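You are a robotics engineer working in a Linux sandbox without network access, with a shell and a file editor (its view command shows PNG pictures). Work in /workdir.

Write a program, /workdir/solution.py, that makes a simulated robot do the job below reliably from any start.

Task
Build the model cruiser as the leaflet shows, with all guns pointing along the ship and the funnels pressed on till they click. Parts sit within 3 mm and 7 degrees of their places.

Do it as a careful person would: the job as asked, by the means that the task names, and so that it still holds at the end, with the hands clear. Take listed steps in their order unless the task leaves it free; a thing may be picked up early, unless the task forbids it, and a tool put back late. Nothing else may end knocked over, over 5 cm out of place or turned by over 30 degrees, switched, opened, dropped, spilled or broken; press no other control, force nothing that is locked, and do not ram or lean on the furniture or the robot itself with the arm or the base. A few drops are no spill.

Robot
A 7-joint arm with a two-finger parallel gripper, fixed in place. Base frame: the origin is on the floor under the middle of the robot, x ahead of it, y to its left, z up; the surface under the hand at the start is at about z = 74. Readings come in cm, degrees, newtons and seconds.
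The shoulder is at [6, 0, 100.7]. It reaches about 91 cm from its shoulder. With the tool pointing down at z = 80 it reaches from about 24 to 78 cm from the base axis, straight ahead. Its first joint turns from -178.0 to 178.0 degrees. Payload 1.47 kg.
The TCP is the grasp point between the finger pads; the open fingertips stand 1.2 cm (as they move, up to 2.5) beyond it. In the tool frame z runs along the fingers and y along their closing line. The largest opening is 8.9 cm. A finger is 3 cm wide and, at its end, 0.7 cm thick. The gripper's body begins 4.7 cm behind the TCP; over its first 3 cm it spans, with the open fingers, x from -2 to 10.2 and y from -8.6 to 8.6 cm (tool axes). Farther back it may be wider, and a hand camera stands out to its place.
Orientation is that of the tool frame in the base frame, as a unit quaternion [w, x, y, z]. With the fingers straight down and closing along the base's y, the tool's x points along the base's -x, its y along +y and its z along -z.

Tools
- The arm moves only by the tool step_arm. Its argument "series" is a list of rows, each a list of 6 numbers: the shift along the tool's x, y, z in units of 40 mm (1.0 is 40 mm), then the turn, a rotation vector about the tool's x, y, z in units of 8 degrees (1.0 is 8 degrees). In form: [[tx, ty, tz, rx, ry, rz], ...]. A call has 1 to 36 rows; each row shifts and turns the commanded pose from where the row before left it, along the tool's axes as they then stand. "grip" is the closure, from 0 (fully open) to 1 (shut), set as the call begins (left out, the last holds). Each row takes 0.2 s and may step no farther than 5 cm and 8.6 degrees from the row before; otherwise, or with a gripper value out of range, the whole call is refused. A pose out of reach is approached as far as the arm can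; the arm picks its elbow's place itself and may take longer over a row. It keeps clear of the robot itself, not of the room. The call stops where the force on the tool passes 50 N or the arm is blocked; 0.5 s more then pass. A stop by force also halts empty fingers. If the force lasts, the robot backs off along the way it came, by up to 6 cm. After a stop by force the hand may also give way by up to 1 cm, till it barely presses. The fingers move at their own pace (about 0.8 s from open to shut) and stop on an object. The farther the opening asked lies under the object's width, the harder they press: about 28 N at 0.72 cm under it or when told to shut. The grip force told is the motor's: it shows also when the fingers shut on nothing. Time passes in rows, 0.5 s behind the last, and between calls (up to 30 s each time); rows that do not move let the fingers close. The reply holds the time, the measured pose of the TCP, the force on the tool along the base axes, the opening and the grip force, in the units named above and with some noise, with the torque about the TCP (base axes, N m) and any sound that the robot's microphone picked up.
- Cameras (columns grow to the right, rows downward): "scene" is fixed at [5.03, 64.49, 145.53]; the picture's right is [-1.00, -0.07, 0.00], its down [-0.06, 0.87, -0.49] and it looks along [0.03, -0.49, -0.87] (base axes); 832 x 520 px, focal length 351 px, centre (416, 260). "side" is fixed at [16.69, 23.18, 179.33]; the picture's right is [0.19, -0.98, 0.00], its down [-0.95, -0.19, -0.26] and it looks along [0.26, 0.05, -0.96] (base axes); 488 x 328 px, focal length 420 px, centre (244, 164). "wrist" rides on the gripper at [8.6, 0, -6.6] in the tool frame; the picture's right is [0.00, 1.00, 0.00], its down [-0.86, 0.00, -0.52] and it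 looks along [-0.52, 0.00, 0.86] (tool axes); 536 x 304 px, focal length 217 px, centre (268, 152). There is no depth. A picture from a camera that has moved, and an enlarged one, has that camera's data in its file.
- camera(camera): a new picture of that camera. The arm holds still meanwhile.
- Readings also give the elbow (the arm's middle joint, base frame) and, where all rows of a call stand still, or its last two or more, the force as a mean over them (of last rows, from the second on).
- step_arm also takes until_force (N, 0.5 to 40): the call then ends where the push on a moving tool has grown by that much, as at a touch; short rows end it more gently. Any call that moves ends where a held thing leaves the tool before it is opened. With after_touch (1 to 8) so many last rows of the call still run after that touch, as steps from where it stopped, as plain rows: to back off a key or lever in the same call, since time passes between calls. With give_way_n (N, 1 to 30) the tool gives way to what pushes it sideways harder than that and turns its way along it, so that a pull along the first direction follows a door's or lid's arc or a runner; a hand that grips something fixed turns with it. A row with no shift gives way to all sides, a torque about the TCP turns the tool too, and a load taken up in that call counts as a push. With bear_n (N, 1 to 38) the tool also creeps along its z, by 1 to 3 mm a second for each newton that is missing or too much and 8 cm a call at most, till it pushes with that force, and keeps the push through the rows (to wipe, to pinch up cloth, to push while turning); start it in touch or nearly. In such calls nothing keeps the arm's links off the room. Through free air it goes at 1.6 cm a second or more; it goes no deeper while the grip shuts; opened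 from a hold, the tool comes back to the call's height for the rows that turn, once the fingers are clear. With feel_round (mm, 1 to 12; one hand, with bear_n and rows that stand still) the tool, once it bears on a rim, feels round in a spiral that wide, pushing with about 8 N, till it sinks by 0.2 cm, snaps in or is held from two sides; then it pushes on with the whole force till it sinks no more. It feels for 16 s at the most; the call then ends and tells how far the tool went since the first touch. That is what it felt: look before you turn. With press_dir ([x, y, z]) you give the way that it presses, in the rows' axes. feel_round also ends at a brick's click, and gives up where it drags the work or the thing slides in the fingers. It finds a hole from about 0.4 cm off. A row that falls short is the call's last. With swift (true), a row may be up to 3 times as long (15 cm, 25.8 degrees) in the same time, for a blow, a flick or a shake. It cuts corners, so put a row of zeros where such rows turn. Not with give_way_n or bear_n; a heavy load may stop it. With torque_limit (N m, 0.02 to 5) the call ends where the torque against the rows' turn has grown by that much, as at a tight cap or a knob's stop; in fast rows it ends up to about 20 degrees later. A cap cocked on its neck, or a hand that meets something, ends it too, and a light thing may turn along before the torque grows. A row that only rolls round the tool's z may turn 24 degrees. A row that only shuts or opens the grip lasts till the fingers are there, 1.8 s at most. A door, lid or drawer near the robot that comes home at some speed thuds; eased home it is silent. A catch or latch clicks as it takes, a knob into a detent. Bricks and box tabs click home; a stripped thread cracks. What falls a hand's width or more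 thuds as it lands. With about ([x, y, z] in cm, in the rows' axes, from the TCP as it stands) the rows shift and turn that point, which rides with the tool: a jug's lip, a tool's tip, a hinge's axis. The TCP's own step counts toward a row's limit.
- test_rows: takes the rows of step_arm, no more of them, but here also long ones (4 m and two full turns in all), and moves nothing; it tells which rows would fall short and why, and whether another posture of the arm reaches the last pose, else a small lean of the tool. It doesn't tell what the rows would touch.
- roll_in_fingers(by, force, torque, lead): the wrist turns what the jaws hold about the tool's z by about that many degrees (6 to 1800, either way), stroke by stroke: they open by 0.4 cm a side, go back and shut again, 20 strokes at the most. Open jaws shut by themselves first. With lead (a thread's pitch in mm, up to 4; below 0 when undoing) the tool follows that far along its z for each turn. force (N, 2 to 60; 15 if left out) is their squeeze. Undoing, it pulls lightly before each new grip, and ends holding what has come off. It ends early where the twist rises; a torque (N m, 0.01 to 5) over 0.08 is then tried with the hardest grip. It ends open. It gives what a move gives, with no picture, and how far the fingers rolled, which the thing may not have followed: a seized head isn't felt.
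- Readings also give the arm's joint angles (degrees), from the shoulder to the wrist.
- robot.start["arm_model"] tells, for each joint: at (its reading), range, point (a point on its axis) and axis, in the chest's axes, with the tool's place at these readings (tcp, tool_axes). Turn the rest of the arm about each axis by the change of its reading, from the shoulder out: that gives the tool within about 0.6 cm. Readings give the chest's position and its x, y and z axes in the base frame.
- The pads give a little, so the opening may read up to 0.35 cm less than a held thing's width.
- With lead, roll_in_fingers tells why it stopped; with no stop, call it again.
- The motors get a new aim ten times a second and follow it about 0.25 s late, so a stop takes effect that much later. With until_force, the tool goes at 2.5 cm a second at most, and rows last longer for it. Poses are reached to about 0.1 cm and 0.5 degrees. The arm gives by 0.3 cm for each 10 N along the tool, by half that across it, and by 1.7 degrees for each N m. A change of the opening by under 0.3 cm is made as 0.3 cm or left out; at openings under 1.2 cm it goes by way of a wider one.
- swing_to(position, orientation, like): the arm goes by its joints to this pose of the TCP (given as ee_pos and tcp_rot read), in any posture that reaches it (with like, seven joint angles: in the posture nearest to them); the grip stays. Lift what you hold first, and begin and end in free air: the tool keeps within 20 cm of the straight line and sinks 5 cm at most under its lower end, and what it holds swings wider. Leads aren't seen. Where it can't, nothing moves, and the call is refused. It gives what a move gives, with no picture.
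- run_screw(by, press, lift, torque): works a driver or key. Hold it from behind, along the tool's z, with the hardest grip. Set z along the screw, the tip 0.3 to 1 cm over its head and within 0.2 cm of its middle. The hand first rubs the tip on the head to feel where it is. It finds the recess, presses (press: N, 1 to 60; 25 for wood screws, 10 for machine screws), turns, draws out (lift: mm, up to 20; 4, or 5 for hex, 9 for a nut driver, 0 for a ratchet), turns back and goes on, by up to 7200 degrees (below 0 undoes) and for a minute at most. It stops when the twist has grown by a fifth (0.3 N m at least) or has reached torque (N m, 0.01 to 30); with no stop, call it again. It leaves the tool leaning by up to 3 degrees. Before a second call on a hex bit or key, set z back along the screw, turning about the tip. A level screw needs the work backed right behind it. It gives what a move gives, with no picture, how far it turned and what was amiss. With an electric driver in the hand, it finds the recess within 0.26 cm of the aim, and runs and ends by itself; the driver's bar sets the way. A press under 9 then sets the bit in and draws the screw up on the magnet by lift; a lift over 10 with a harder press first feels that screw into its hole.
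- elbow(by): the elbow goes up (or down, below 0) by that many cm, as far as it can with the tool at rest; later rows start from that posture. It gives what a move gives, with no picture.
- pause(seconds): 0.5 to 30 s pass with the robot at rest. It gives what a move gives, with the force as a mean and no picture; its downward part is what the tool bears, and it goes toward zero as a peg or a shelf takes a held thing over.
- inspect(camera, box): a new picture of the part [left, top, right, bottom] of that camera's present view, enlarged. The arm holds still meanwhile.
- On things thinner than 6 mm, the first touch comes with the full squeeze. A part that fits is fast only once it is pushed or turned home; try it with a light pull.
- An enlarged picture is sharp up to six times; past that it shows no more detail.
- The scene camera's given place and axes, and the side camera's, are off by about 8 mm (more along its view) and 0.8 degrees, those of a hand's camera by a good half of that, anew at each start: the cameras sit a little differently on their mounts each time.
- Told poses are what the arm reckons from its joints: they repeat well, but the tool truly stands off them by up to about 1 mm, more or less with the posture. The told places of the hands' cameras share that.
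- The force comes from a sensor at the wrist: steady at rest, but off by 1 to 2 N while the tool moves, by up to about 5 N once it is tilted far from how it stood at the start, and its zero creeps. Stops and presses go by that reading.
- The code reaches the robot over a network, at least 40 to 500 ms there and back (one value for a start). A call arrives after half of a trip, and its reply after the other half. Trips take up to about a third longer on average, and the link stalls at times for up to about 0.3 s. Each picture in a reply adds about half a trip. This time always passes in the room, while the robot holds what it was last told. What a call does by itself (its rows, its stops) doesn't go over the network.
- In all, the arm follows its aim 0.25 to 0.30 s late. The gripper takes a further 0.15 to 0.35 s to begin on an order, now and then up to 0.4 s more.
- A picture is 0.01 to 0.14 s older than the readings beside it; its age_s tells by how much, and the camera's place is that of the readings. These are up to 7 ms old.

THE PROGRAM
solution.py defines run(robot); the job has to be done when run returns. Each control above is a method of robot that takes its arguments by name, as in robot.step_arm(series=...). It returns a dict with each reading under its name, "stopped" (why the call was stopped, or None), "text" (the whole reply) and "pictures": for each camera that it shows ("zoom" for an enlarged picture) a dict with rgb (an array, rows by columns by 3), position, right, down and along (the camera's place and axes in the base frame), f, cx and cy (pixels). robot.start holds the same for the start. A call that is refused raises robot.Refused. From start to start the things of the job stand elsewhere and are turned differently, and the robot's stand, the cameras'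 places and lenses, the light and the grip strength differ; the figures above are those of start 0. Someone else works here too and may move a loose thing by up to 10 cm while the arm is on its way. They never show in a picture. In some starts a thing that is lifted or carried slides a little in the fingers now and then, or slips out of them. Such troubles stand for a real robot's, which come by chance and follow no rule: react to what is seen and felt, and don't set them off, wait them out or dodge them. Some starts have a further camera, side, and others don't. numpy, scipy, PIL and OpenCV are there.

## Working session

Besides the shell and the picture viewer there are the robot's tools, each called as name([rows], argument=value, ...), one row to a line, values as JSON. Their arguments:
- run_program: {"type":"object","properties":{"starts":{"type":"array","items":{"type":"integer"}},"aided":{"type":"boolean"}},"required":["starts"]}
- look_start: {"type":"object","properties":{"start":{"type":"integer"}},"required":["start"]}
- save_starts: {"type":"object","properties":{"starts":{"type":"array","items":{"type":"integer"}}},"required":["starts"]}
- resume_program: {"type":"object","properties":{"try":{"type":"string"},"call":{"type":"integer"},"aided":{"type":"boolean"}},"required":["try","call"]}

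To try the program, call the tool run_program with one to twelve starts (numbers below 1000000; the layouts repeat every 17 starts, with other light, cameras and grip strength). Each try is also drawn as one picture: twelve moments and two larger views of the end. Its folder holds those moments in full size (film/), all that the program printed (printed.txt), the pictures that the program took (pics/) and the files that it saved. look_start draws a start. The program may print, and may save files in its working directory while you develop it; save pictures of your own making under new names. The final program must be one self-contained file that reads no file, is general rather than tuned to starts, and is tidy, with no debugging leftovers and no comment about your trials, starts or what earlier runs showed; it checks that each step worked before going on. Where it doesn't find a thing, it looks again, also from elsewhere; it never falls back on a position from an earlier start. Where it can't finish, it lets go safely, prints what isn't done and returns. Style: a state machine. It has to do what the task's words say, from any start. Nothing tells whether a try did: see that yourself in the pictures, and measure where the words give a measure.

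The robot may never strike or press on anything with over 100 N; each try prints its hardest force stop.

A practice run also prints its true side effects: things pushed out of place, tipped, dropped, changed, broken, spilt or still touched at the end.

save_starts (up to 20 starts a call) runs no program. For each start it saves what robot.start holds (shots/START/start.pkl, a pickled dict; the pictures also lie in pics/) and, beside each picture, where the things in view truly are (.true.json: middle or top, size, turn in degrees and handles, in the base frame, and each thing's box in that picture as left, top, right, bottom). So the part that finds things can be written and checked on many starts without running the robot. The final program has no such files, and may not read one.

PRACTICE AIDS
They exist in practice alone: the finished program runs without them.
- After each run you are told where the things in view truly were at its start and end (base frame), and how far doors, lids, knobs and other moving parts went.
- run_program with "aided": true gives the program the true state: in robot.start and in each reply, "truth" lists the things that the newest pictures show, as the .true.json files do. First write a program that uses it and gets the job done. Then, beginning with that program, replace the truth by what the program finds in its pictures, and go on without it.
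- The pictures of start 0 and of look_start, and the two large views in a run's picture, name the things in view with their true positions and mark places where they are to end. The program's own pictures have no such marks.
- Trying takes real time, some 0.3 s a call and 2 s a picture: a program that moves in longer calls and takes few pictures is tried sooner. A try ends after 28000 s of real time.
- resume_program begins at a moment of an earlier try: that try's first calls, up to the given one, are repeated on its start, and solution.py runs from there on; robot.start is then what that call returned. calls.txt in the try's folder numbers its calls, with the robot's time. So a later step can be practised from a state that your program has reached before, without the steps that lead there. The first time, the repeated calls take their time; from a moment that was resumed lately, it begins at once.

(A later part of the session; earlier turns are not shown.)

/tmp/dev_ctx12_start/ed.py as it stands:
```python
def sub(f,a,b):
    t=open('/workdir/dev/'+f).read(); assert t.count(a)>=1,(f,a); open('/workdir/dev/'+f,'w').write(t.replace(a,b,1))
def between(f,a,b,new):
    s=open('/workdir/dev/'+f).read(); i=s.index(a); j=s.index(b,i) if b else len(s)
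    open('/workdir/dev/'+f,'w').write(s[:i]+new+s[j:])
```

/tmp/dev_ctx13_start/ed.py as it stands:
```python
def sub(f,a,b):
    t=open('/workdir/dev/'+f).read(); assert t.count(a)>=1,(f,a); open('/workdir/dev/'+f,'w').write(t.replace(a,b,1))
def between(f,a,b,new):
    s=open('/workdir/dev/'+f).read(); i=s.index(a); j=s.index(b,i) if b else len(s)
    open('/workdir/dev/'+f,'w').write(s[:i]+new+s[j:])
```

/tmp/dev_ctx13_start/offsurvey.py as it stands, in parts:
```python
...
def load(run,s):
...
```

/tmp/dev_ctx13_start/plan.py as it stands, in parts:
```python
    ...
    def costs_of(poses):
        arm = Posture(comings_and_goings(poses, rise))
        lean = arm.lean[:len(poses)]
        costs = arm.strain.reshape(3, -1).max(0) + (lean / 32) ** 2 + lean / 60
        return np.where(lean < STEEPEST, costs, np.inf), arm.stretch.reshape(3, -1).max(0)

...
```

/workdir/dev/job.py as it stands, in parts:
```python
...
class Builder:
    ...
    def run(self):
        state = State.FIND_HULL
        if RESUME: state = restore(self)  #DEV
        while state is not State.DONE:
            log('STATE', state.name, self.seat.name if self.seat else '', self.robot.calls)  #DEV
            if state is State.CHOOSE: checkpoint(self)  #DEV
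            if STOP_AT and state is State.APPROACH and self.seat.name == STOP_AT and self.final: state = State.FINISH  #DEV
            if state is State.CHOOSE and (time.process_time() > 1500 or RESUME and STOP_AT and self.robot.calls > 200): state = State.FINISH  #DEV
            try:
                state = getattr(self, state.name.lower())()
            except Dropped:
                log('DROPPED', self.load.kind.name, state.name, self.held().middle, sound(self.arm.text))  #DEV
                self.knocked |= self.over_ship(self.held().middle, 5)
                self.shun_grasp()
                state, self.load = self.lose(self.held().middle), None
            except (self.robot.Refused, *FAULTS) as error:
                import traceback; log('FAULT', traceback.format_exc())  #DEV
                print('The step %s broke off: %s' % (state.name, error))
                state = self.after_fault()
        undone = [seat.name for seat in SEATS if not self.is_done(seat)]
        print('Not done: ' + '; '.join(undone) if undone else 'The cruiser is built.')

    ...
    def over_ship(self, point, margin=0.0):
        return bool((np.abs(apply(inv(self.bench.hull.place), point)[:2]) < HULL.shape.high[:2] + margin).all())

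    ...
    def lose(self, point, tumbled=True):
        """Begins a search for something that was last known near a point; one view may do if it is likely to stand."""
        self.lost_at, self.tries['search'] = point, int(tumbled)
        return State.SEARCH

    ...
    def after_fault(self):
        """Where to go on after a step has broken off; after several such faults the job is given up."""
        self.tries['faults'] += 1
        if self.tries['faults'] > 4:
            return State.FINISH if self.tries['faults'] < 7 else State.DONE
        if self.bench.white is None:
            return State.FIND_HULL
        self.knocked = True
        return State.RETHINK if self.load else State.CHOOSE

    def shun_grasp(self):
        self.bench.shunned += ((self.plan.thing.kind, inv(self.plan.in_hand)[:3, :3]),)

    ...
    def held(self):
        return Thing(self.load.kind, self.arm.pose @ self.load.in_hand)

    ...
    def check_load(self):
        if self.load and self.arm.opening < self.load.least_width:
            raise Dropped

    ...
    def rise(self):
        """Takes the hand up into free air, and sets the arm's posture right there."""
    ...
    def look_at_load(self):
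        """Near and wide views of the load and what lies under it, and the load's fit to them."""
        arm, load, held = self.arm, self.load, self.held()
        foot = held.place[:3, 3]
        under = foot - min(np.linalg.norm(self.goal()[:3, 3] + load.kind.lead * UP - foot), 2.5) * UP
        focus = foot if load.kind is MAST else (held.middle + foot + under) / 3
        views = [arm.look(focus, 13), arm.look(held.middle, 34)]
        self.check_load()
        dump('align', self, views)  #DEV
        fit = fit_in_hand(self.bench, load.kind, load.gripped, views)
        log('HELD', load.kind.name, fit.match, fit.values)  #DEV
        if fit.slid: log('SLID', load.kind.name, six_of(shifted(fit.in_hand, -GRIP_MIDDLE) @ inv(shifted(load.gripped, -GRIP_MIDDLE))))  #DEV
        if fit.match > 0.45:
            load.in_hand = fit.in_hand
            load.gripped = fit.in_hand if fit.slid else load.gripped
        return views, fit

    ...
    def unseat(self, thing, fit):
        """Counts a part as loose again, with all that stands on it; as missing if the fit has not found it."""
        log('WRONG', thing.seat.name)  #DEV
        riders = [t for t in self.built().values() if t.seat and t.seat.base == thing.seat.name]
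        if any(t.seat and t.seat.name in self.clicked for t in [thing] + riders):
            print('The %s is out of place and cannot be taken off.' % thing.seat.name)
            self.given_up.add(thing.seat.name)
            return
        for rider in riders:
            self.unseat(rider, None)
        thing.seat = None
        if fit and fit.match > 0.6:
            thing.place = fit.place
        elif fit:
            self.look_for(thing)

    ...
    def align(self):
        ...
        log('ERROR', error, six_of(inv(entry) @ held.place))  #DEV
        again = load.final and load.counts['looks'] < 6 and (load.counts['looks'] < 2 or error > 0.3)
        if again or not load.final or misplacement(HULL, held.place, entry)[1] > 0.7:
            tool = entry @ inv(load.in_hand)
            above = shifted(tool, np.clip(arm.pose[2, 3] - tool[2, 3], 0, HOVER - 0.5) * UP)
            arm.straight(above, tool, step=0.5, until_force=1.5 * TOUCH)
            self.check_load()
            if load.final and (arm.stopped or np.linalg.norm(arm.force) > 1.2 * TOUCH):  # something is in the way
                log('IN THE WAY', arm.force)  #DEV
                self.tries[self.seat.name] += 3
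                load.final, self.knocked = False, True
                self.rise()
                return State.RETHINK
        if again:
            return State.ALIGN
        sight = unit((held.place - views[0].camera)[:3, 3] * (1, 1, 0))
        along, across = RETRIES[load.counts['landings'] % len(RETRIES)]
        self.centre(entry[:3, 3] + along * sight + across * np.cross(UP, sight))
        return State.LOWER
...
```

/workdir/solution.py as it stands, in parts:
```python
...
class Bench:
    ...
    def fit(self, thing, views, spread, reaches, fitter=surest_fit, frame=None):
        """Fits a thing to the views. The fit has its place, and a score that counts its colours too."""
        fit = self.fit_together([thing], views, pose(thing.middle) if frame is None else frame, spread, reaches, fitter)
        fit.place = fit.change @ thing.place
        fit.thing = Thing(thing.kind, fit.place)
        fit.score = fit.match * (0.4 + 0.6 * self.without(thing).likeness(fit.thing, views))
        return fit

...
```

View /workdir/v/m.png

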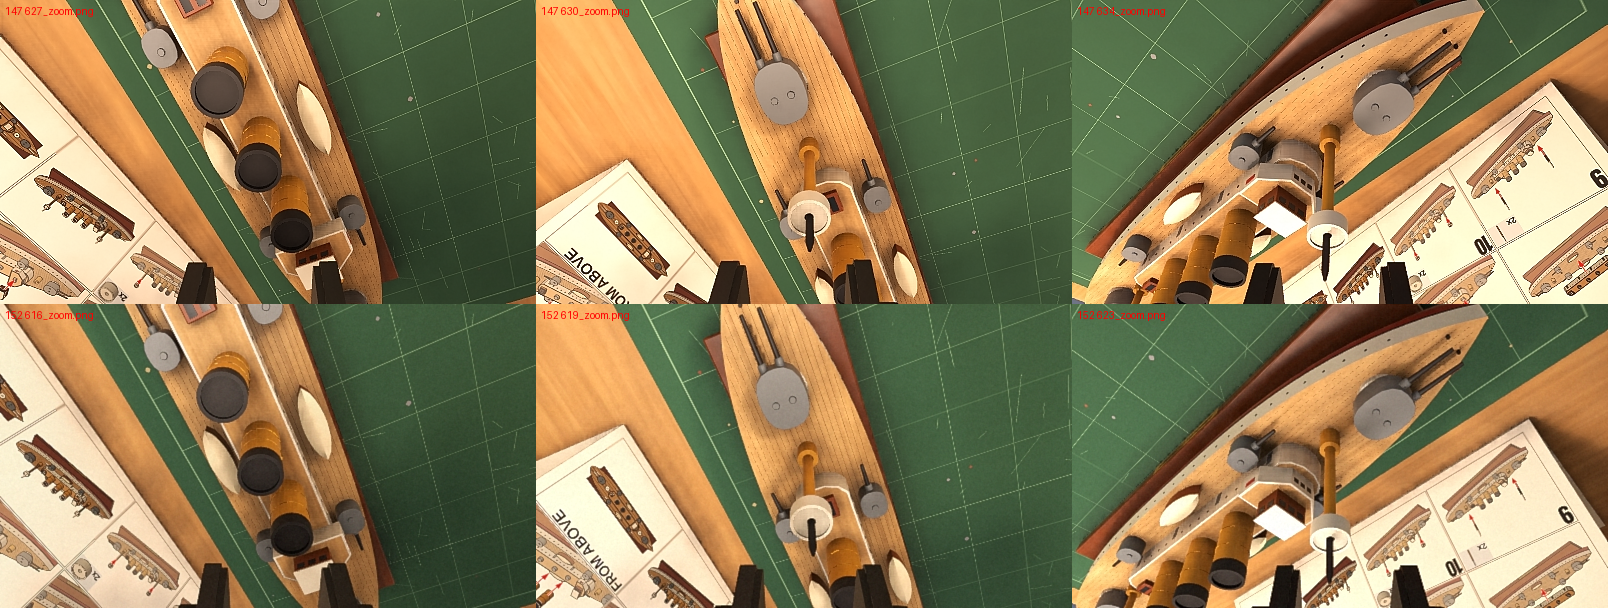

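```bash
cd /workdir; python3 - <<'E'
import ast,re,collections
src=open('solution.py').read(); tree=ast.parse(src)
names=collections.Counter(n.id for n in ast.walk(tree) if isinstance(n,ast.Name) and isinstance(n.ctx,ast.Load))
attrs=collections.Counter(n.attr for n in ast.walk(tree) if isinstance(n,ast.Attribute) and isinstance(n.ctx,ast.Load))
import builtins
defined=set(dir(builtins))
for n in ast.walk(tree):
    if isinstance(n,(ast.FunctionDef,ast.ClassDef)): defined.add(n.name)
    if isinstance(n,ast.Name) and isinstance(n.ctx,ast.Store): defined.add(n.id)
    if isinstance(n,ast.arg): defined.add(n.arg)
    if isinstance(n,(ast.Import,ast.ImportFrom)):
        for a in n.names:
            nm=(a.asname or a.name).split('.')[0]; defined.add(nm)
            if not names[nm]: print('unused import',nm)
    if isinstance(n,ast.ExceptHandler) and n.name: defined.add(n.name)
print('undefined',[k for k in names if k not in defined])
for n in ast.walk(tree):
    if isinstance(n,(ast.FunctionDef,ast.ClassDef)) and not names[n.name] and not attrs[n.name] and not n.name.startswith('__'): print('unused?',n.name,n.lineno)
for n in tree.body:
    if isinstance(n,ast.Assign):
        for t in ast.walk(n.targets[0]):
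            if isinstance(t,ast.Name) and not names[t.id]: print('unused const',t.id)
for f in ast.walk(tree):
    if isinstance(f,ast.FunctionDef):
        st={n.id for n in ast.walk(f) if isinstance(n,ast.Name) and isinstance(n.ctx,ast.Store)}|{a.arg for a in f.args.args}
        ld={n.id for n in ast.walk(f) if isinstance(n,ast.Name) and isinstance(n.ctx,ast.Load)}
        u=st-ld-{'_','self'}
        if u: print('unused local',f.name,u)
sa={n.attr for n in ast.walk(tree) if isinstance(n,ast.Attribute) and isinstance(n.ctx,ast.Store)}
print('attrs never read',[a for a in sa if not attrs[a]])
print(re.findall(r'(?im)^.*\b(?:trial|run \d|start \d|earlier run|debug|truth)\b.*$',src))
print([ (i+1,l.strip()) for i,l in enumerate(src.split('\n')) if 'print(' in l])
E
sed -n 1,118p dev/arm.py
```

```text
undefined []
unused? survey 2020
unused? choose 2042
unused? search 2063
unused? study 2087
unused? approach 2100
unused? carry 2152
unused? rethink 2169
unused? align 2194
unused? find_again 2248
unused? press 2293
unused? check 2323
unused? finish 2355
attrs never read []
['        trial = costs_of(roll @ tools[far])[0] + 1 + 3 * abs(share)', '        better = trial < costs[far]', '        costs[far[better]], rolls[far[better]] = trial[better], roll[better]']
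[(1714, "print('The step %s broke off: %s' % (state.name, error))"), (1717, "print('Not done: ' + '; '.join(undone) if undone else 'The cruiser is built.')"), (1915, "print('The %s is out of place and cannot be taken off.' % thing.seat.name)")]
# ---------------------------------------------------------------- moving

class Arm:
    """The robot's controls in terms of tool poses, with its latest readings."""

    def __init__(self, robot):
        self.robot, self.mount, self.clicked = robot, np.eye(4), False
        self.take(robot.start)

    def take(self, reply):
        w, x, y, z = reply['tcp_rot']
        self.pose = pose(reply['ee_pos'], Rotation.from_quat([x, y, z, w]).as_matrix())
        self.opening = reply['gripper_width']
        self.squeeze = reply['gripper_force']  #DEV
        self.force, self.joints = np.array(reply['wrist_force']), np.array(reply['joint angles'])
        self.stopped, self.at_rest = reply.get('stopped'), False
        self.clicked |= any(noise in str(reply.get('heard', '')) for noise in ('snap', 'click'))
        self.text = reply.get('text', '')  #DEV
        log('   .', self.pose[:3, 3], 'w', self.opening, self.squeeze, 'F', self.force, 'j', self.joints.round(), self.stopped or '', sound(self.text))  #DEV
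        return not self.stopped

    def is_at(self, goal):
        off = six_of(inv(self.pose) @ goal)
        return np.linalg.norm(off[:3]) < 0.6 and np.linalg.norm(off[3:]) < 3

    def follow(self, poses, **options):
        """Goes through the poses, one a row; False if the arm was stopped on the way."""
        for first in range(0, len(poses), 36):
            if first and not self.is_at(poses[first - 1]):
                return False
            part = [self.pose] + list(poses[first:first + 36])
            rows = np.array([six_of(inv(a) @ b) for a, b in zip(part, part[1:])]) / (4, 4, 4, 8, 8, 8)
            for half, most in ((rows[:, :3], 1.24), (rows[:, 3:], 1.07)):
                half /= np.maximum(np.linalg.norm(half, axis=1, keepdims=True) / most, 1)
            if not self.take(self.robot.step_arm(series=rows.tolist(), **options)):
                return False
        return True

    def straight(self, *goals, step=2.0, **options):
        poses, at = [], self.pose
        for goal in goals:
            move = six_of(inv(at) @ goal)
            n = 1 + int(max(np.linalg.norm(move[:3]) / step, np.linalg.norm(move[3:]) / 5))
            poses += [at @ nudge(move * (k + 1) / n) for k in range(n)]
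            at = goal
        return self.follow(poses, **options)

    def shift(self, by, step=2.0, **options):
        """A plain shift in whole millimetres of the base's axes, which is as fine as the arm steps."""
        return self.straight(shifted(self.pose, np.round(by, 1)), step=step, **options)

    @staticmethod
    def closure(opening):
        return float(np.clip(1 - opening / WIDEST, 0, 1))

    def set_fingers(self, opening):
        self.take(self.robot.step_arm(series=[[0.0] * 6] * 2, grip=self.closure(opening)))

    def polar(self):
        values = polar(self.pose)
        values[5] = wrap(values[5] + self.joints[6]) - self.joints[6]
        return values

    def out_of_posture(self, by):
        """Whether the elbow has drifted aside by so many degrees, or is about to bend the wrong way."""
        return abs(self.joints[2]) > by or self.joints[3] < 28

    def straighten(self):
        """Brings the elbow back up where it is out of posture; the hand has to be in free air."""
        posture = Posture(self.pose)
        if self.out_of_posture(15) and np.isfinite(posture.strain[0]):
            x, y, z, w = Rotation.from_matrix(self.pose[:3, :3]).as_quat()
            try:
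                self.take(self.robot.swing_to(position=self.pose[:3, 3].tolist(), orientation=[w, x, y, z],
                                              like=posture.joints[0].tolist()))
            except self.robot.Refused:
                pass

    def wait(self, seconds):
        self.take(self.robot.pause(seconds=seconds))
        self.at_rest = True

    def look(self, point=None, width=None):
        """A wrist picture: the whole view, or about width cm of it round a point."""
        if not self.at_rest:
            self.wait(0.5)
        if point is None:
            picture = self.robot.camera(camera='wrist')['pictures']['wrist']
        else:
            whole = self.robot.start['pictures']['wrist']
            size = np.array(whole['rgb'].shape[1::-1], float)
            x, y, z = apply(inv(self.pose @ CAMERA @ self.mount), point)
            half = size / 2 * np.clip(width * whole['f'] / max(z, 1) / size[0], 1 / 6, 1)
            middle = np.clip((whole['cx'], whole['cy']) + whole['f'] * np.array([x, y]) / max(z, 1), half, size - half)
            box = [*(middle - half).tolist(), *(middle + half).tolist()]
            picture = self.robot.inspect(camera='wrist', box=box)['pictures']['zoom']
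        return View(picture, self.pose, self.opening, self.mount)


def joined(a, b):
    """Polar poses a row apart between two such poses, drawn in where they would lie out of reach."""
    d = b - a
    length = np.linalg.norm([d[0] * DEG * max(a[1], b[1]), d[1], d[2]])
    turning = abs(d[0] + d[5]) + math.hypot(d[3], d[4]) + abs(d[0]) * DEG * math.hypot(*b[3:5])
    if length < 0.02 and turning < 0.1:
        return []
    n = 1 + int(max(length / 3.2, turning / 7.5))
    shares = np.unique(np.r_[0.4, 1:n, n - 0.4, n]) / n
    return list(drawn_in(a + d * shares[:, None]))


def drawn_in(values):
    values = np.array(values, float).reshape(-1, 6)
    for _ in range(3):
        values[:, 1] -= 1.1 * (Posture([from_polar(v) for v in values]).stretch - FULL_STRETCH).clip(0)
    return values
```

```bash
cd /workdir; python3 - <<'E'
exec(open('dev/ed.py').read())
sub('job.py','''                self.knocked |= self.over_ship(self.held().middle, 5)
''','''                print('The %s has dropped out of the fingers.' % self.load.kind.name)
                self.knocked |= self.over_ship(self.held().middle, 5)
''')
sub('job.py','''        if fit.slid:
            tool, swing =''','''        if fit.slid:
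            print('The %s seems to have slid in the fingers.' % kind.name)
            tool, swing =''')
sub('job.py','''        self.shun_grasp()
        self.rise()
        return self.lose(self.plan.thing.middle''','''        print('The hand did not get hold of the %s.' % self.plan.thing.kind.name)
        self.shun_grasp()
        self.rise()
        return self.lose(self.plan.thing.middle''')
sub('job.py','''            self.given_up.add(thing.seat.name)
            return
        for rider in riders:''','''            self.given_up.add(thing.seat.name)
            return
        print('The %s has to be put on again.' % thing.seat.name)
        for rider in riders:''')
sub('job.py','''                log('IN THE WAY', arm.force)  #DEV
''','''                log('IN THE WAY', arm.force)  #DEV
                print('The way to the seat of the %s is blocked.' % self.seat.name)
''')
sub('job.py','''            self.knocked = True
            self.check_load()
        return False''','''            print('The hand has met something on its way.')
            self.knocked = True
            self.check_load()
        return False''')
sub('plan.py','''        trial = costs_of(roll @ tools[far])[0] + 1 + 3 * abs(share)
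        better = trial < costs[far]
        costs[far[better]], rolls[far[better]] = trial[better], roll[better]''','''        rolled = costs_of(roll @ tools[far])[0] + 1 + 3 * abs(share)
        better = rolled < costs[far]
        costs[far[better]], rolls[far[better]] = rolled[better], roll[better]''')
E
dev/b final; awk 'length>120' solution.py; python3 -c "import solution"; grep -c DEV solution.py; diff /tmp/final_v3.py solution.py; grep -n "rolled" solution.py; cp solution.py /tmp/final_v4.py
```

```text
2371 ../solution.py
0
1361,1363c1361,1363
<         trial = costs_of(roll @ tools[far])[0] + 1 + 3 * abs(share)
<         better = trial < costs[far]
<         costs[far[better]], rolls[far[better]] = trial[better], roll[better]
---
>         rolled = costs_of(roll @ tools[far])[0] + 1 + 3 * abs(share)
>         better = rolled < costs[far]
>         costs[far[better]], rolls[far[better]] = rolled[better], roll[better]
1709a1710
>                 print('The %s has dropped out of the fingers.' % self.load.kind.name)
1766a1768
>         print('The hand did not get hold of the %s.' % self.plan.thing.kind.name)
1807a1810
>             print('The hand has met something on its way.')
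1917a1921
>         print('The %s has to be put on again.' % thing.seat.name)
2207a2212
>             print('The %s seems to have slid in the fingers.' % kind.name)
2228a2234
>                 print('The way to the seat of the %s is blocked.' % self.seat.name)
1361:        rolled = costs_of(roll @ tools[far])[0] + 1 + 3 * abs(share)
1362:        better = rolled < costs[far]
1363:        costs[far[better]], rolls[far[better]] = rolled[better], roll[better]
```

run_program(starts=[155,156,157,158,159,160,161,162,163,164,165,166], aided=false)

```text
start 155: the program ran to its end; ended at 1034 s after 576 calls; force stops 0; side effects: none; picture: runs/045_start155/film.png
truly, at the start (base frame, cm): cruiser hull middle [55.2, 47.4, 78.3], turned -44.0 degrees; small turret middle [24.6, 49.7, 74.7], turned 83.0 degrees; small turret middle [43.7, 73.6, 74.7], turned 17.0 degrees; small turret middle [41.0, 38.5, 74.7], turned -50.0 degrees; small turret middle [60.6, 6.4, 74.7], turned 147.0 degrees; twin turret middle [31.7, 45.1, 74.8], turned -130.0 degrees; lifeboat middle [44.7, 32.5, 74.7], turned -109.0 degrees; twin turret middle [80.1, 22.8, 74.8], turned -65.0 degrees; lifeboat middle [61.4, 25.3, 74.7], turned -101.0 degrees; deckhouse middle [49.6, 38.7, 75.4], turned -39.0 degrees; bridge middle [27.7, 63.6, 75.0], turned -3.0 degrees; wheelhouse middle [41.3, 24.1, 74.9], turned -6.0 degrees; mast middle [65.2, 16.5, 80.5], turned -50.0 degrees; lookout tub middle [57.7, 13.1, 74.6], turned 116.0 degrees; mast middle [68.9, 19.6, 80.5], turned -50.0 degrees; lookout tub middle [30.9, 51.7, 74.6], turned 40.0 degrees
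truly, at the end (base frame, cm): cruiser hull middle [55.2, 47.4, 78.3], turned -44.0 degrees; small turret middle [51.0, 56.1, 81.7], turned -43.0 degrees; small turret middle [63.9, 43.5, 81.7], turned 136.0 degrees; small turret middle [59.3, 38.7, 81.7], turned 136.0 degrees; small turret middle [46.4, 51.4, 81.7], turned -44.0 degrees; twin turret middle [41.4, 60.8, 82.2], turned -44.0 degrees; lifeboat middle [57.6, 49.8, 81.7], turned 136.0 degrees; twin turret middle [69.0, 34.0, 82.2], turned 136.0 degrees; lifeboat middle [52.8, 45.0, 81.7], turned -44.0 degrees; deckhouse middle [55.2, 47.4, 82.4], turned -44.0 degrees; bridge middle [48.9, 53.5, 84.2], turned -44.0 degrees; wheelhouse middle [49.0, 53.4, 85.7], turned 135.0 degrees; mast middle [45.8, 56.6, 87.1], turned -59.0 degrees; lookout tub middle [64.6, 38.3, 89.8], turned 29.0 degrees; mast middle [64.6, 38.3, 87.1], turned 1.0 degrees; lookout tub middle [45.8, 56.6, 89.8], turned 164.0 degrees
The cruiser is built.

start 156: the program ran to its end; ended at 1154 s after 597 calls; force stops 0; side effects: none; picture: runs/045_start156/film.png
truly, at the start (base frame, cm): cruiser hull middle [51.3, 48.8, 78.3], turned -45.0 degrees; small turret middle [27.2, 52.1, 74.7], turned -173.0 degrees; small turret middle [23.7, 46.1, 74.7], turned -38.0 degrees; small turret middle [47.2, 22.2, 74.7], turned 26.0 degrees; small turret middle [81.4, 26.3, 74.7], turned 164.0 degrees; twin turret middle [21.2, 60.0, 74.8], turned 128.0 degrees; lifeboat middle [37.6, 25.6, 74.7], turned -6.0 degrees; twin turret middle [70.7, 16.6, 74.8], turned 115.0 degrees; lifeboat middle [25.9, 38.3, 74.7], turned -23.0 degrees; deckhouse middle [42.8, 43.3, 75.4], turned -42.0 degrees; bridge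 middle [14.7, 52.2, 75.0], turned 129.0 degrees; wheelhouse middle [31.6, 40.2, 74.9], turned 91.0 degrees; mast middle [61.4, 19.4, 80.5], turned -41.0 degrees; lookout tub middle [36.6, 37.9, 74.6], turned -109.0 degrees; mast middle [64.5, 23.0, 80.5], turned -41.0 degrees; lookout tub middle [30.3, 48.0, 74.6], turned -124.0 degrees
truly, at the end (base frame, cm): cruiser hull middle [51.3, 48.8, 78.3], turned -45.0 degrees; small turret middle [42.6, 52.9, 81.7], turned -45.0 degrees; small turret middle [47.2, 57.6, 81.7], turned -45.0 degrees; small turret middle [55.4, 40.1, 81.7], turned 135.0 degrees; small turret middle [60.1, 44.8, 81.7], turned 135.0 degrees; twin turret middle [37.7, 62.5, 82.2], turned -45.0 degrees; lifeboat middle [53.7, 51.2, 81.7], turned 135.0 degrees; twin turret middle [64.9, 35.2, 82.2], turned 135.0 degrees; lifeboat middle [48.9, 46.5, 81.7], turned 135.0 degrees; deckhouse middle [51.3, 48.8, 82.4], turned -45.0 degrees; bridge middle [45.2, 55.0, 84.2], turned -45.0 degrees; wheelhouse middle [45.3, 54.9, 85.7], turned -45.0 degrees; mast middle [42.0, 58.1, 87.1], turned -135.0 degrees; lookout tub middle [60.6, 39.6, 89.8], turned -45.0 degrees; mast middle [60.6, 39.6, 87.1], turned -105.0 degrees; lookout tub middle [42.1, 58.2, 89.8], turned 148.0 degrees
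The cruiser is built.

start 157: the program ran to its end; ended at 972 s after 530 calls; force stops 0; side effects: none; picture: runs/045_start157/film.png
truly, at the start (base frame, cm): cruiser hull middle [47.1, 52.6, 78.3], turned -45.0 degrees; small turret middle [8.1, 54.7, 74.7], turned 34.0 degrees; small turret middle [17.2, 48.7, 74.7], turned 104.0 degrees; small turret middle [61.7, 16.6, 74.7], turned -5.0 degrees; small turret middle [54.3, 7.8, 74.7], turned 37.0 degrees; twin turret middle [25.6, 59.1, 74.8], turned 138.0 degrees; lifeboat middle [21.7, 43.5, 74.7], turned -122.0 degrees; twin turret middle [33.9, 29.6, 74.8], turned 29.0 degrees; lifeboat middle [26.4, 31.0, 74.7], turned -136.0 degrees; deckhouse middle [39.5, 40.9, 75.4], turned -57.0 degrees; bridge middle [14.5, 57.6, 75.0], turned -142.0 degrees; wheelhouse middle [9.7, 45.4, 74.9], turned -137.0 degrees; mast middle [44.1, 22.0, 80.5], turned -67.0 degrees; lookout tub middle [48.6, 15.2, 74.6], turned 168.0 degrees; mast middle [48.5, 23.9, 80.5], turned -67.0 degrees; lookout tub middle [15.0, 44.0, 74.6], turned 131.0 degrees
truly, at the end (base frame, cm): cruiser hull middle [47.1, 52.6, 78.3], turned -45.0 degrees; small turret middle [38.4, 56.7, 81.7], turned -45.0 degrees; small turret middle [55.8, 48.5, 81.7], turned 135.0 degrees; small turret middle [51.1, 43.9, 81.7], turned 135.0 degrees; small turret middle [43.1, 61.4, 81.7], turned -46.0 degrees; twin turret middle [33.6, 66.3, 82.2], turned -46.0 degrees; lifeboat middle [44.7, 50.2, 81.7], turned -45.0 degrees; twin turret middle [60.6, 38.9, 82.2], turned 135.0 degrees; lifeboat middle [49.5, 55.0, 81.7], turned 135.0 degrees; deckhouse middle [47.1, 52.7, 82.4], turned -45.0 degrees; bridge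 middle [41.0, 58.9, 84.2], turned -45.0 degrees; wheelhouse middle [41.1, 58.8, 85.7], turned -45.0 degrees; mast middle [56.3, 43.2, 87.1], turned 45.0 degrees; lookout tub middle [38.0, 62.0, 89.8], turned -30.0 degrees; mast middle [37.9, 61.9, 87.1], turned 60.0 degrees; lookout tub middle [56.3, 43.2, 89.8], turned 43.0 degrees
The cruiser is built.

start 158: the program ran to its end; ended at 1043 s after 583 calls; force stops 0; side effects: none; picture: runs/045_start158/film.png
truly, at the start (base frame, cm): cruiser hull middle [51.3, 48.8, 78.3], turned -45.0 degrees; small turret middle [32.6, 46.1, 74.7], turned -48.0 degrees; small turret middle [26.7, 67.9, 74.7], turned 46.0 degrees; small turret middle [45.5, 23.2, 74.7], turned 51.0 degrees; small turret middle [37.2, 27.9, 74.7], turned 11.0 degrees; twin turret middle [35.4, 78.5, 74.8], turned -140.0 degrees; lifeboat middle [19.4, 43.5, 74.7], turned 28.0 degrees; twin turret middle [30.0, 36.6, 74.8], turned 59.0 degrees; lifeboat middle [53.2, 9.9, 74.7], turned 168.0 degrees; deckhouse middle [43.8, 35.9, 75.4], turned -43.0 degrees; bridge middle [25.6, 56.1, 75.0], turned -71.0 degrees; wheelhouse middle [32.1, 54.5, 74.9], turned -21.0 degrees; mast middle [72.5, 25.3, 80.5], turned -29.0 degrees; lookout tub middle [49.3, 17.8, 74.6], turned 157.0 degrees; mast middle [74.8, 29.5, 80.5], turned -29.0 degrees; lookout tub middle [16.2, 47.9, 74.6], turned 82.0 degrees
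truly, at the end (base frame, cm): cruiser hull middle [51.3, 48.8, 78.3], turned -45.0 degrees; small turret middle [42.6, 52.9, 81.7], turned -45.0 degrees; small turret middle [60.0, 44.8, 81.7], turned 135.0 degrees; small turret middle [47.2, 57.6, 81.7], turned -45.0 degrees; small turret middle [55.4, 40.1, 81.7], turned 135.0 degrees; twin turret middle [64.9, 35.2, 82.2], turned 135.0 degrees; lifeboat middle [53.7, 51.2, 81.7], turned -45.0 degrees; twin turret middle [37.7, 62.5, 82.2], turned -45.0 degrees; lifeboat middle [48.9, 46.4, 81.7], turned -45.0 degrees; deckhouse middle [51.3, 48.9, 82.4], turned -45.0 degrees; bridge middle [45.1, 55.1, 84.2], turned -45.0 degrees; wheelhouse middle [45.3, 54.9, 85.7], turned -45.0 degrees; mast middle [42.1, 58.1, 87.1], turned 30.0 degrees; lookout tub middle [60.6, 39.5, 89.8], turned 81.0 degrees; mast middle [60.6, 39.6, 87.1], turned 30.0 degrees; lookout tub middle [42.1, 58.1, 89.8], turned -146.0 degrees
The hand has met something on its way.
The funnel has dropped out of the fingers.
The cruiser is built.

start 159: the program ran to its end; ended at 963 s after 550 calls; force stops 0; side effects: none; picture: runs/045_start159/film.png
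truly, at the start (base frame, cm): cruiser hull middle [51.9, 52.7, 78.3], turned -47.0 degrees; small turret middle [25.2, 67.4, 74.7], turned -3.0 degrees; small turret middle [11.2, 57.9, 74.7], turned -48.0 degrees; small turret middle [60.3, 25.9, 74.7], turned 81.0 degrees; small turret middle [40.5, 26.3, 74.7], turned -93.0 degrees; twin turret middle [26.0, 53.5, 74.8], turned -134.0 degrees; lifeboat middle [18.9, 63.0, 74.7], turned 177.0 degrees; twin turret middle [49.2, 19.1, 74.8], turned -15.0 degrees; lifeboat middle [44.2, 30.8, 74.7], turned 108.0 degrees; deckhouse middle [43.7, 45.1, 75.4], turned -52.0 degrees; bridge middle [14.0, 49.4, 75.0], turned 162.0 degrees; wheelhouse middle [29.9, 33.8, 74.9], turned 37.0 degrees; mast middle [52.1, 28.4, 80.5], turned -46.0 degrees; lookout tub middle [34.5, 39.1, 74.6], turned -69.0 degrees; mast middle [55.5, 31.7, 80.5], turned -46.0 degrees; lookout tub middle [28.4, 63.0, 74.6], turned 73.0 degrees
truly, at the end (base frame, cm): cruiser hull middle [51.9, 52.7, 78.3], turned -47.0 degrees; small turret middle [48.1, 61.5, 81.7], turned -47.0 degrees; small turret middle [43.3, 57.0, 81.7], turned -47.0 degrees; small turret middle [55.7, 43.9, 81.7], turned 134.0 degrees; small turret middle [60.5, 48.4, 81.7], turned 134.0 degrees; twin turret middle [65.1, 38.7, 82.2], turned 133.0 degrees; lifeboat middle [49.4, 50.4, 81.7], turned 133.0 degrees; twin turret middle [38.7, 66.8, 82.2], turned -47.0 degrees; lifeboat middle [54.4, 55.1, 81.7], turned 133.0 degrees; deckhouse middle [52.0, 52.7, 82.4], turned -47.0 degrees; bridge middle [46.0, 59.1, 84.2], turned -46.0 degrees; wheelhouse middle [46.1, 59.0, 85.7], turned 134.0 degrees; mast middle [42.9, 62.3, 87.1], turned -62.0 degrees; lookout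 tub middle [42.9, 62.2, 89.8], turned -162.0 degrees; mast middle [60.9, 43.2, 87.1], turned -32.0 degrees; lookout tub middle [60.9, 43.2, 89.8], turned -63.0 degrees
The cruiser is built.

start 160: the program ran to its end; ended at 1052 s after 548 calls; force stops 0; side effects: none; picture: runs/045_start160/film.png
truly, at the start (base frame, cm): cruiser hull middle [51.3, 48.8, 78.3], turned -45.0 degrees; small turret middle [40.3, 33.2, 74.7], turned 68.0 degrees; small turret middle [31.6, 54.2, 74.7], turned 35.0 degrees; small turret middle [36.0, 29.2, 74.7], turned -70.0 degrees; small turret middle [54.3, 27.0, 74.7], turned 13.0 degrees; twin turret middle [23.7, 40.6, 74.8], turned 73.0 degrees; lifeboat middle [34.9, 41.2, 74.7], turned -38.0 degrees; twin turret middle [55.9, 12.4, 74.8], turned -134.0 degrees; lifeboat middle [27.5, 31.5, 74.7], turned 79.0 degrees; deckhouse middle [45.9, 39.5, 75.4], turned -40.0 degrees; bridge middle [12.1, 50.2, 75.0], turned -135.0 degrees; wheelhouse middle [43.3, 27.2, 74.9], turned -75.0 degrees; mast middle [65.6, 17.2, 80.5], turned -16.0 degrees; lookout tub middle [61.3, 26.4, 74.6], turned -136.0 degrees; mast middle [66.9, 21.8, 80.5], turned -16.0 degrees; lookout tub middle [25.5, 54.3, 74.6], turned 43.0 degrees
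truly, at the end (base frame, cm): cruiser hull middle [51.3, 48.8, 78.3], turned -45.0 degrees; small turret middle [47.2, 57.6, 81.7], turned -46.0 degrees; small turret middle [55.4, 40.1, 81.7], turned 135.0 degrees; small turret middle [60.1, 44.8, 81.7], turned 135.0 degrees; small turret middle [42.6, 52.9, 81.7], turned -45.0 degrees; twin turret middle [37.7, 62.5, 82.2], turned -45.0 degrees; lifeboat middle [48.9, 46.4, 81.7], turned 135.0 degrees; twin turret middle [64.9, 35.2, 82.2], turned 135.0 degrees; lifeboat middle [53.7, 51.3, 81.7], turned -45.0 degrees; deckhouse middle [51.3, 48.8, 82.4], turned -45.0 degrees; bridge middle [45.1, 55.0, 84.2], turned -45.0 degrees; wheelhouse middle [45.2, 54.9, 85.7], turned -46.0 degrees; mast middle [60.5, 39.6, 87.1], turned -135.0 degrees; lookout tub middle [60.6, 39.6, 89.8], turned -151.0 degrees; mast middle [42.0, 58.1, 87.1], turned 14.0 degrees; lookout tub middle [42.1, 58.1, 89.8], turned -180.0 degrees
The funnel seems to have slid in the fingers.
The cruiser is built.

start 161: the program ran to its end; ended at 1067 s after 605 calls; force stops 0; side effects: none; picture: runs/045_start161/film.png
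truly, at the start (base frame, cm): cruiser hull middle [55.8, 3.3, 78.3], turned -90.0 degrees; small turret middle [57.4, 32.6, 74.7], turned -79.0 degrees; small turret middle [28.3, 0.8, 74.7], turned -10.0 degrees; small turret middle [36.2, -11.4, 74.7], turned -175.0 degrees; small turret middle [65.9, -14.8, 74.7], turned 155.0 degrees; twin turret middle [66.1, 4.0, 74.8], turned -102.0 degrees; lifeboat middle [30.8, 31.1, 74.7], turned 51.0 degrees; twin turret middle [36.4, -4.8, 74.8], turned -24.0 degrees; lifeboat middle [38.4, -17.7, 74.7], turned -55.0 degrees; deckhouse middle [45.9, -2.8, 75.4], turned -93.0 degrees; bridge middle [41.3, 26.5, 75.0], turned 42.0 degrees; wheelhouse middle [29.4, 8.0, 74.9], turned -138.0 degrees; mast middle [37.5, -27.1, 80.5], turned -65.0 degrees; lookout tub middle [46.1, 16.1, 74.6], turned 105.0 degrees; mast middle [41.8, -25.0, 80.5], turned -65.0 degrees; lookout tub middle [33.8, 23.4, 74.6], turned -125.0 degrees
truly, at the end (base frame, cm): cruiser hull middle [55.8, 3.3, 78.3], turned -90.0 degrees; small turret middle [52.5, 12.3, 81.7], turned -90.0 degrees; small turret middle [59.1, -5.8, 81.7], turned 90.0 degrees; small turret middle [52.5, -5.8, 81.7], turned 90.0 degrees; small turret middle [59.1, 12.3, 81.7], turned -90.0 degrees; twin turret middle [55.8, -16.0, 82.2], turned 90.0 degrees; lifeboat middle [52.4, 3.2, 81.7], turned 90.0 degrees; twin turret middle [55.8, 22.5, 82.2], turned -90.0 degrees; lifeboat middle [59.2, 3.3, 81.7], turned -90.0 degrees; deckhouse middle [55.8, 3.2, 82.4], turned -90.0 degrees; bridge middle [55.9, 12.0, 84.2], turned -90.0 degrees; wheelhouse middle [55.9, 11.8, 85.7], turned 90.0 degrees; mast middle [55.8, -9.8, 87.1], turned 45.0 degrees; lookout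 tub middle [55.8, 16.3, 89.8], turned -25.0 degrees; mast middle [55.8, 16.3, 87.1], turned 21.0 degrees; lookout tub middle [55.8, -9.8, 89.8], turned 77.0 degrees
The small turret seems to have slid in the fingers.
The twin turret seems to have slid in the fingers.
The fore lookout tub has to be put on again.
The lookout tub has dropped out of the fingers.
The cruiser is built.

start 162: the program ran to its end; ended at 916 s after 539 calls; force stops 0; side effects: none; picture: runs/045_start162/film.png
truly, at the start (base frame, cm): cruiser hull middle [44.2, 48.8, 78.3], turned -45.0 degrees; small turret middle [37.6, 67.4, 74.7], turned -44.0 degrees; small turret middle [14.4, 56.0, 74.7], turned 27.0 degrees; small turret middle [29.5, 32.5, 74.7], turned 133.0 degrees; small turret middle [28.8, 39.6, 74.7], turned -48.0 degrees; twin turret middle [6.8, 50.5, 74.8], turned 4.0 degrees; lifeboat middle [20.5, 51.7, 74.7], turned 98.0 degrees; twin turret middle [52.1, 11.5, 74.8], turned -140.0 degrees; lifeboat middle [68.2, 41.2, 74.7], turned -12.0 degrees; deckhouse middle [36.9, 41.8, 75.4], turned -47.0 degrees; bridge middle [14.9, 47.6, 75.0], turned -145.0 degrees; wheelhouse middle [41.8, 21.3, 74.9], turned 5.0 degrees; mast middle [58.1, 17.4, 80.5], turned -67.0 degrees; lookout tub middle [36.1, 23.3, 74.6], turned 92.0 degrees; mast middle [62.5, 19.3, 80.5], turned -67.0 degrees; lookout tub middle [23.8, 68.8, 74.6], turned 108.0 degrees
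truly, at the end (base frame, cm): cruiser hull middle [44.2, 48.8, 78.3], turned -45.0 degrees; small turret middle [53.0, 44.7, 81.7], turned 135.0 degrees; small turret middle [35.5, 52.9, 81.7], turned -45.0 degrees; small turret middle [48.3, 40.1, 81.7], turned 135.0 degrees; small turret middle [40.2, 57.6, 81.7], turned -45.0 degrees; twin turret middle [30.6, 62.5, 82.2], turned -45.0 degrees; lifeboat middle [41.9, 46.4, 81.7], turned -45.0 degrees; twin turret middle [57.9, 35.2, 82.2], turned 136.0 degrees; lifeboat middle [46.7, 51.2, 81.7], turned 135.0 degrees; deckhouse middle [44.2, 48.8, 82.4], turned -45.0 degrees; bridge middle [38.1, 55.0, 84.2], turned -45.0 degrees; wheelhouse middle [38.2, 54.9, 85.7], turned -45.0 degrees; mast middle [53.5, 39.6, 87.1], turned -90.0 degrees; lookout tub middle [53.5, 39.6, 89.8], turned -15.0 degrees; mast middle [35.0, 58.1, 87.1], turned -135.0 degrees; lookout tub middle [35.0, 58.2, 89.8], turned 120.0 degrees
The cruiser is built.

start 163: the program ran to its end; ended at 1100 s after 555 calls; force stops 0; side effects: none; picture: runs/045_start163/film.png
truly, at the start (base frame, cm): cruiser hull middle [49.6, 50.6, 78.3], turned -46.0 degrees; small turret middle [30.3, 56.4, 74.7], turned 111.0 degrees; small turret middle [19.1, 50.2, 74.7], turned -27.0 degrees; small turret middle [81.3, 29.8, 74.7], turned 41.0 degrees; small turret middle [55.1, 16.2, 74.7], turned 74.0 degrees; twin turret middle [22.6, 42.1, 74.8], turned -46.0 degrees; lifeboat middle [44.0, 43.4, 74.7], turned -54.0 degrees; twin turret middle [58.1, 24.1, 74.8], turned 147.0 degrees; lifeboat middle [51.3, 21.7, 74.7], turned 46.0 degrees; deckhouse middle [42.9, 37.8, 75.4], turned -45.0 degrees; bridge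 middle [16.4, 58.6, 75.0], turned -69.0 degrees; wheelhouse middle [42.9, 29.3, 74.9], turned -154.0 degrees; mast middle [66.1, 16.3, 80.5], turned -22.0 degrees; lookout tub middle [49.0, 13.2, 74.6], turned 3.0 degrees; mast middle [67.9, 20.7, 80.5], turned -22.0 degrees; lookout tub middle [53.2, 60.7, 74.6], turned 127.0 degrees
truly, at the end (base frame, cm): cruiser hull middle [49.7, 50.6, 78.3], turned -46.0 degrees; small turret middle [53.6, 41.8, 81.7], turned 134.0 degrees; small turret middle [45.7, 59.5, 81.7], turned -46.0 degrees; small turret middle [58.3, 46.4, 81.7], turned 134.0 degrees; small turret middle [41.0, 54.9, 81.7], turned -46.0 degrees; twin turret middle [63.0, 36.8, 82.2], turned 134.0 degrees; lifeboat middle [52.1, 53.0, 81.7], turned -46.0 degrees; twin turret middle [36.3, 64.5, 82.2], turned -46.0 degrees; lifeboat middle [47.2, 48.2, 81.7], turned -46.0 degrees; deckhouse middle [49.7, 50.6, 82.4], turned -46.0 degrees; bridge middle [43.6, 56.9, 84.2], turned -46.0 degrees; wheelhouse middle [43.8, 56.8, 85.7], turned -46.0 degrees; mast middle [58.7, 41.2, 87.1], turned -136.0 degrees; lookout tub middle [58.7, 41.2, 89.8], turned -78.0 degrees; mast middle [40.6, 60.0, 87.1], turned 29.0 degrees; lookout tub middle [40.6, 60.1, 89.8], turned 109.0 degrees
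The mast seems to have slid in the fingers.
The cruiser is built.

start 164: the program ran to its end; ended at 1110 s after 571 calls; force stops 0; side effects: none; picture: runs/045_start164/film.png
truly, at the start (base frame, cm): cruiser hull middle [47.8, 52.4, 78.3], turned -45.0 degrees; small turret middle [29.8, 36.3, 74.7], turned 53.0 degrees; small turret middle [52.4, 9.8, 74.7], turned -126.0 degrees; small turret middle [54.2, 32.7, 74.7], turned -19.0 degrees; twin turret middle [37.3, 74.9, 74.8], turned -43.0 degrees; lifeboat middle [37.8, 32.4, 74.7], turned 22.0 degrees; twin turret middle [75.7, 31.7, 74.8], turned 47.0 degrees; lifeboat middle [19.6, 45.4, 74.7], turned -16.0 degrees; deckhouse middle [39.9, 42.1, 75.4], turned -54.0 degrees; bridge middle [17.4, 53.2, 75.0], turned -67.0 degrees; wheelhouse middle [29.2, 77.3, 74.9], turned 153.0 degrees; mast middle [53.9, 19.9, 80.5], turned -58.0 degrees; lookout tub middle [44.5, 21.2, 74.6], turned 143.0 degrees; mast middle [58.0, 22.5, 80.5], turned -58.0 degrees; lookout tub middle [21.2, 68.5, 74.6], turned 150.0 degrees; funnel middle [14.2, 60.5, 75.2], turned 9.0 degrees
truly, at the end (base frame, cm): cruiser hull middle [47.8, 52.4, 78.3], turned -45.0 degrees; small turret middle [43.7, 61.1, 81.7], turned -45.0 degrees; small turret middle [51.8, 43.6, 81.7], turned 135.0 degrees; small turret middle [39.0, 56.5, 81.7], turned -45.0 degrees; small turret middle [56.5, 48.3, 81.7], turned 135.0 degrees; twin turret middle [34.1, 66.0, 82.2], turned -45.0 degrees; lifeboat middle [50.1, 54.8, 81.7], turned 135.0 degrees; twin turret middle [61.4, 38.7, 82.2], turned 135.0 degrees; lifeboat middle [45.4, 50.0, 81.7], turned 135.0 degrees; deckhouse middle [47.8, 52.3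, 82.4], turned -45.0 degrees; bridge middle [41.6, 58.5, 84.2], turned -46.0 degrees; wheelhouse middle [41.7, 58.4, 85.7], turned 134.0 degrees; mast middle [57.0, 43.1, 87.1], turned 45.0 degrees; lookout tub middle [57.0, 43.2, 89.8], turned 55.0 degrees; mast middle [38.5, 61.6, 87.1], turned -119.0 degrees; lookout tub middle [38.5, 61.7, 89.8], turned -165.0 degrees
The cruiser is built.

start 165: the program ran to its end; ended at 1149 s after 558 calls; force stops 0; side effects: none; picture: runs/045_start165/film.png
truly, at the start (base frame, cm): cruiser hull middle [54.8, 38.2, 78.3], turned -45.0 degrees; small turret middle [30.6, 50.8, 74.7], turned 133.0 degrees; small turret middle [29.2, 38.9, 74.7], turned 15.0 degrees; small turret middle [80.0, 18.9, 74.7], turned -152.0 degrees; small turret middle [54.5, 10.9, 74.7], turned 132.0 degrees; twin turret middle [46.8, 58.8, 74.8], turned -50.0 degrees; lifeboat middle [56.4, 17.8, 74.7], turned 99.0 degrees; twin turret middle [63.2, 14.4, 74.8], turned 52.0 degrees; lifeboat middle [60.9, -1.6, 74.7], turned 171.0 degrees; deckhouse middle [46.1, 32.1, 75.4], turned 131.0 degrees; bridge middle [20.6, 44.2, 75.0], turned -77.0 degrees; wheelhouse middle [44.5, 15.6, 74.9], turned 107.0 degrees; mast middle [65.4, 5.7, 80.5], turned -41.0 degrees; lookout tub middle [52.6, 5.2, 74.6], turned 63.0 degrees; mast middle [68.5, 9.3, 80.5], turned -41.0 degrees; lookout tub middle [18.3, 36.4, 74.6], turned -164.0 degrees
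truly, at the end (base frame, cm): cruiser hull middle [54.8, 38.2, 78.3], turned -45.0 degrees; small turret middle [46.1, 42.3, 81.7], turned -45.0 degrees; small turret middle [58.9, 29.5, 81.7], turned 136.0 degrees; small turret middle [63.6, 34.2, 81.7], turned 135.0 degrees; small turret middle [50.8, 47.0, 81.7], turned -45.0 degrees; twin turret middle [68.5, 24.6, 82.2], turned 135.0 degrees; lifeboat middle [57.3, 40.6, 81.7], turned 135.0 degrees; twin turret middle [41.2, 51.9, 82.2], turned -45.0 degrees; lifeboat middle [52.4, 35.8, 81.7], turned 135.0 degrees; deckhouse middle [54.9, 38.2, 82.4], turned -45.0 degrees; bridge middle [48.7, 44.4, 84.2], turned -45.0 degrees; wheelhouse middle [48.8, 44.3, 85.7], turned 134.0 degrees; mast middle [64.1, 29.0, 87.1], turned -136.0 degrees; lookout tub middle [45.6, 47.5, 89.8], turned 16.0 degrees; mast middle [45.6, 47.5, 87.1], turned -90.0 degrees; lookout tub middle [64.1, 29.0, 89.8], turned -121.0 degrees
The cruiser is built.

start 166: the program ran to its end; ended at 942 s after 514 calls; force stops 0; side effects: none; picture: runs/045_start166/film.png
truly, at the start (base frame, cm): cruiser hull middle [44.2, 48.8, 78.3], turned -45.0 degrees; small turret middle [7.4, 48.9, 74.7], turned -161.0 degrees; small turret middle [19.9, 57.0, 74.7], turned 44.0 degrees; small turret middle [31.2, 36.7, 74.7], turned -90.0 degrees; small turret middle [70.6, 27.9, 74.7], turned -167.0 degrees; twin turret middle [14.7, 46.9, 74.8], turned -132.0 degrees; lifeboat middle [41.5, 64.6, 74.7], turned 172.0 degrees; twin turret middle [53.0, 24.7, 74.8], turned -75.0 degrees; lifeboat middle [33.0, 30.6, 74.7], turned -148.0 degrees; deckhouse middle [34.7, 43.5, 75.4], turned -49.0 degrees;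 bridge middle [29.8, 76.2, 75.0], turned -151.0 degrees; wheelhouse middle [24.9, 71.6, 74.9], turned 140.0 degrees; mast middle [59.2, 16.6, 80.5], turned -38.0 degrees; lookout tub middle [65.0, 41.1, 74.6], turned 173.0 degrees; mast middle [62.2, 20.4, 80.5], turned -38.0 degrees; lookout tub middle [18.8, 62.6, 74.6], turned -141.0 degrees
truly, at the end (base frame, cm): cruiser hull middle [44.2, 48.8, 78.3], turned -45.0 degrees; small turret middle [48.3, 40.1, 81.7], turned 135.0 degrees; small turret middle [35.5, 52.9, 81.7], turned -46.0 degrees; small turret middle [53.0, 44.8, 81.7], turned 134.0 degrees; small turret middle [40.1, 57.6, 81.7], turned -45.0 degrees; twin turret middle [57.9, 35.2, 82.2], turned 135.0 degrees; lifeboat middle [46.6, 51.3, 81.7], turned 135.0 degrees; twin turret middle [30.6, 62.4, 82.2], turned -45.0 degrees; lifeboat middle [41.8, 46.5, 81.7], turned -45.0 degrees; deckhouse middle [44.2, 48.8, 82.4], turned -45.0 degrees; bridge middle [38.1, 55.0, 84.2], turned -45.0 degrees; wheelhouse middle [38.2, 54.9, 85.7], turned -45.0 degrees; mast middle [53.5, 39.6, 87.1], turned 90.0 degrees; lookout tub middle [53.6, 39.6, 89.8], turned 174.0 degrees; mast middle [35.0, 58.1, 87.1], turned 45.0 degrees; lookout tub middle [34.9, 58.1, 89.8], turned -5.0 degrees
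The cruiser is built.
```

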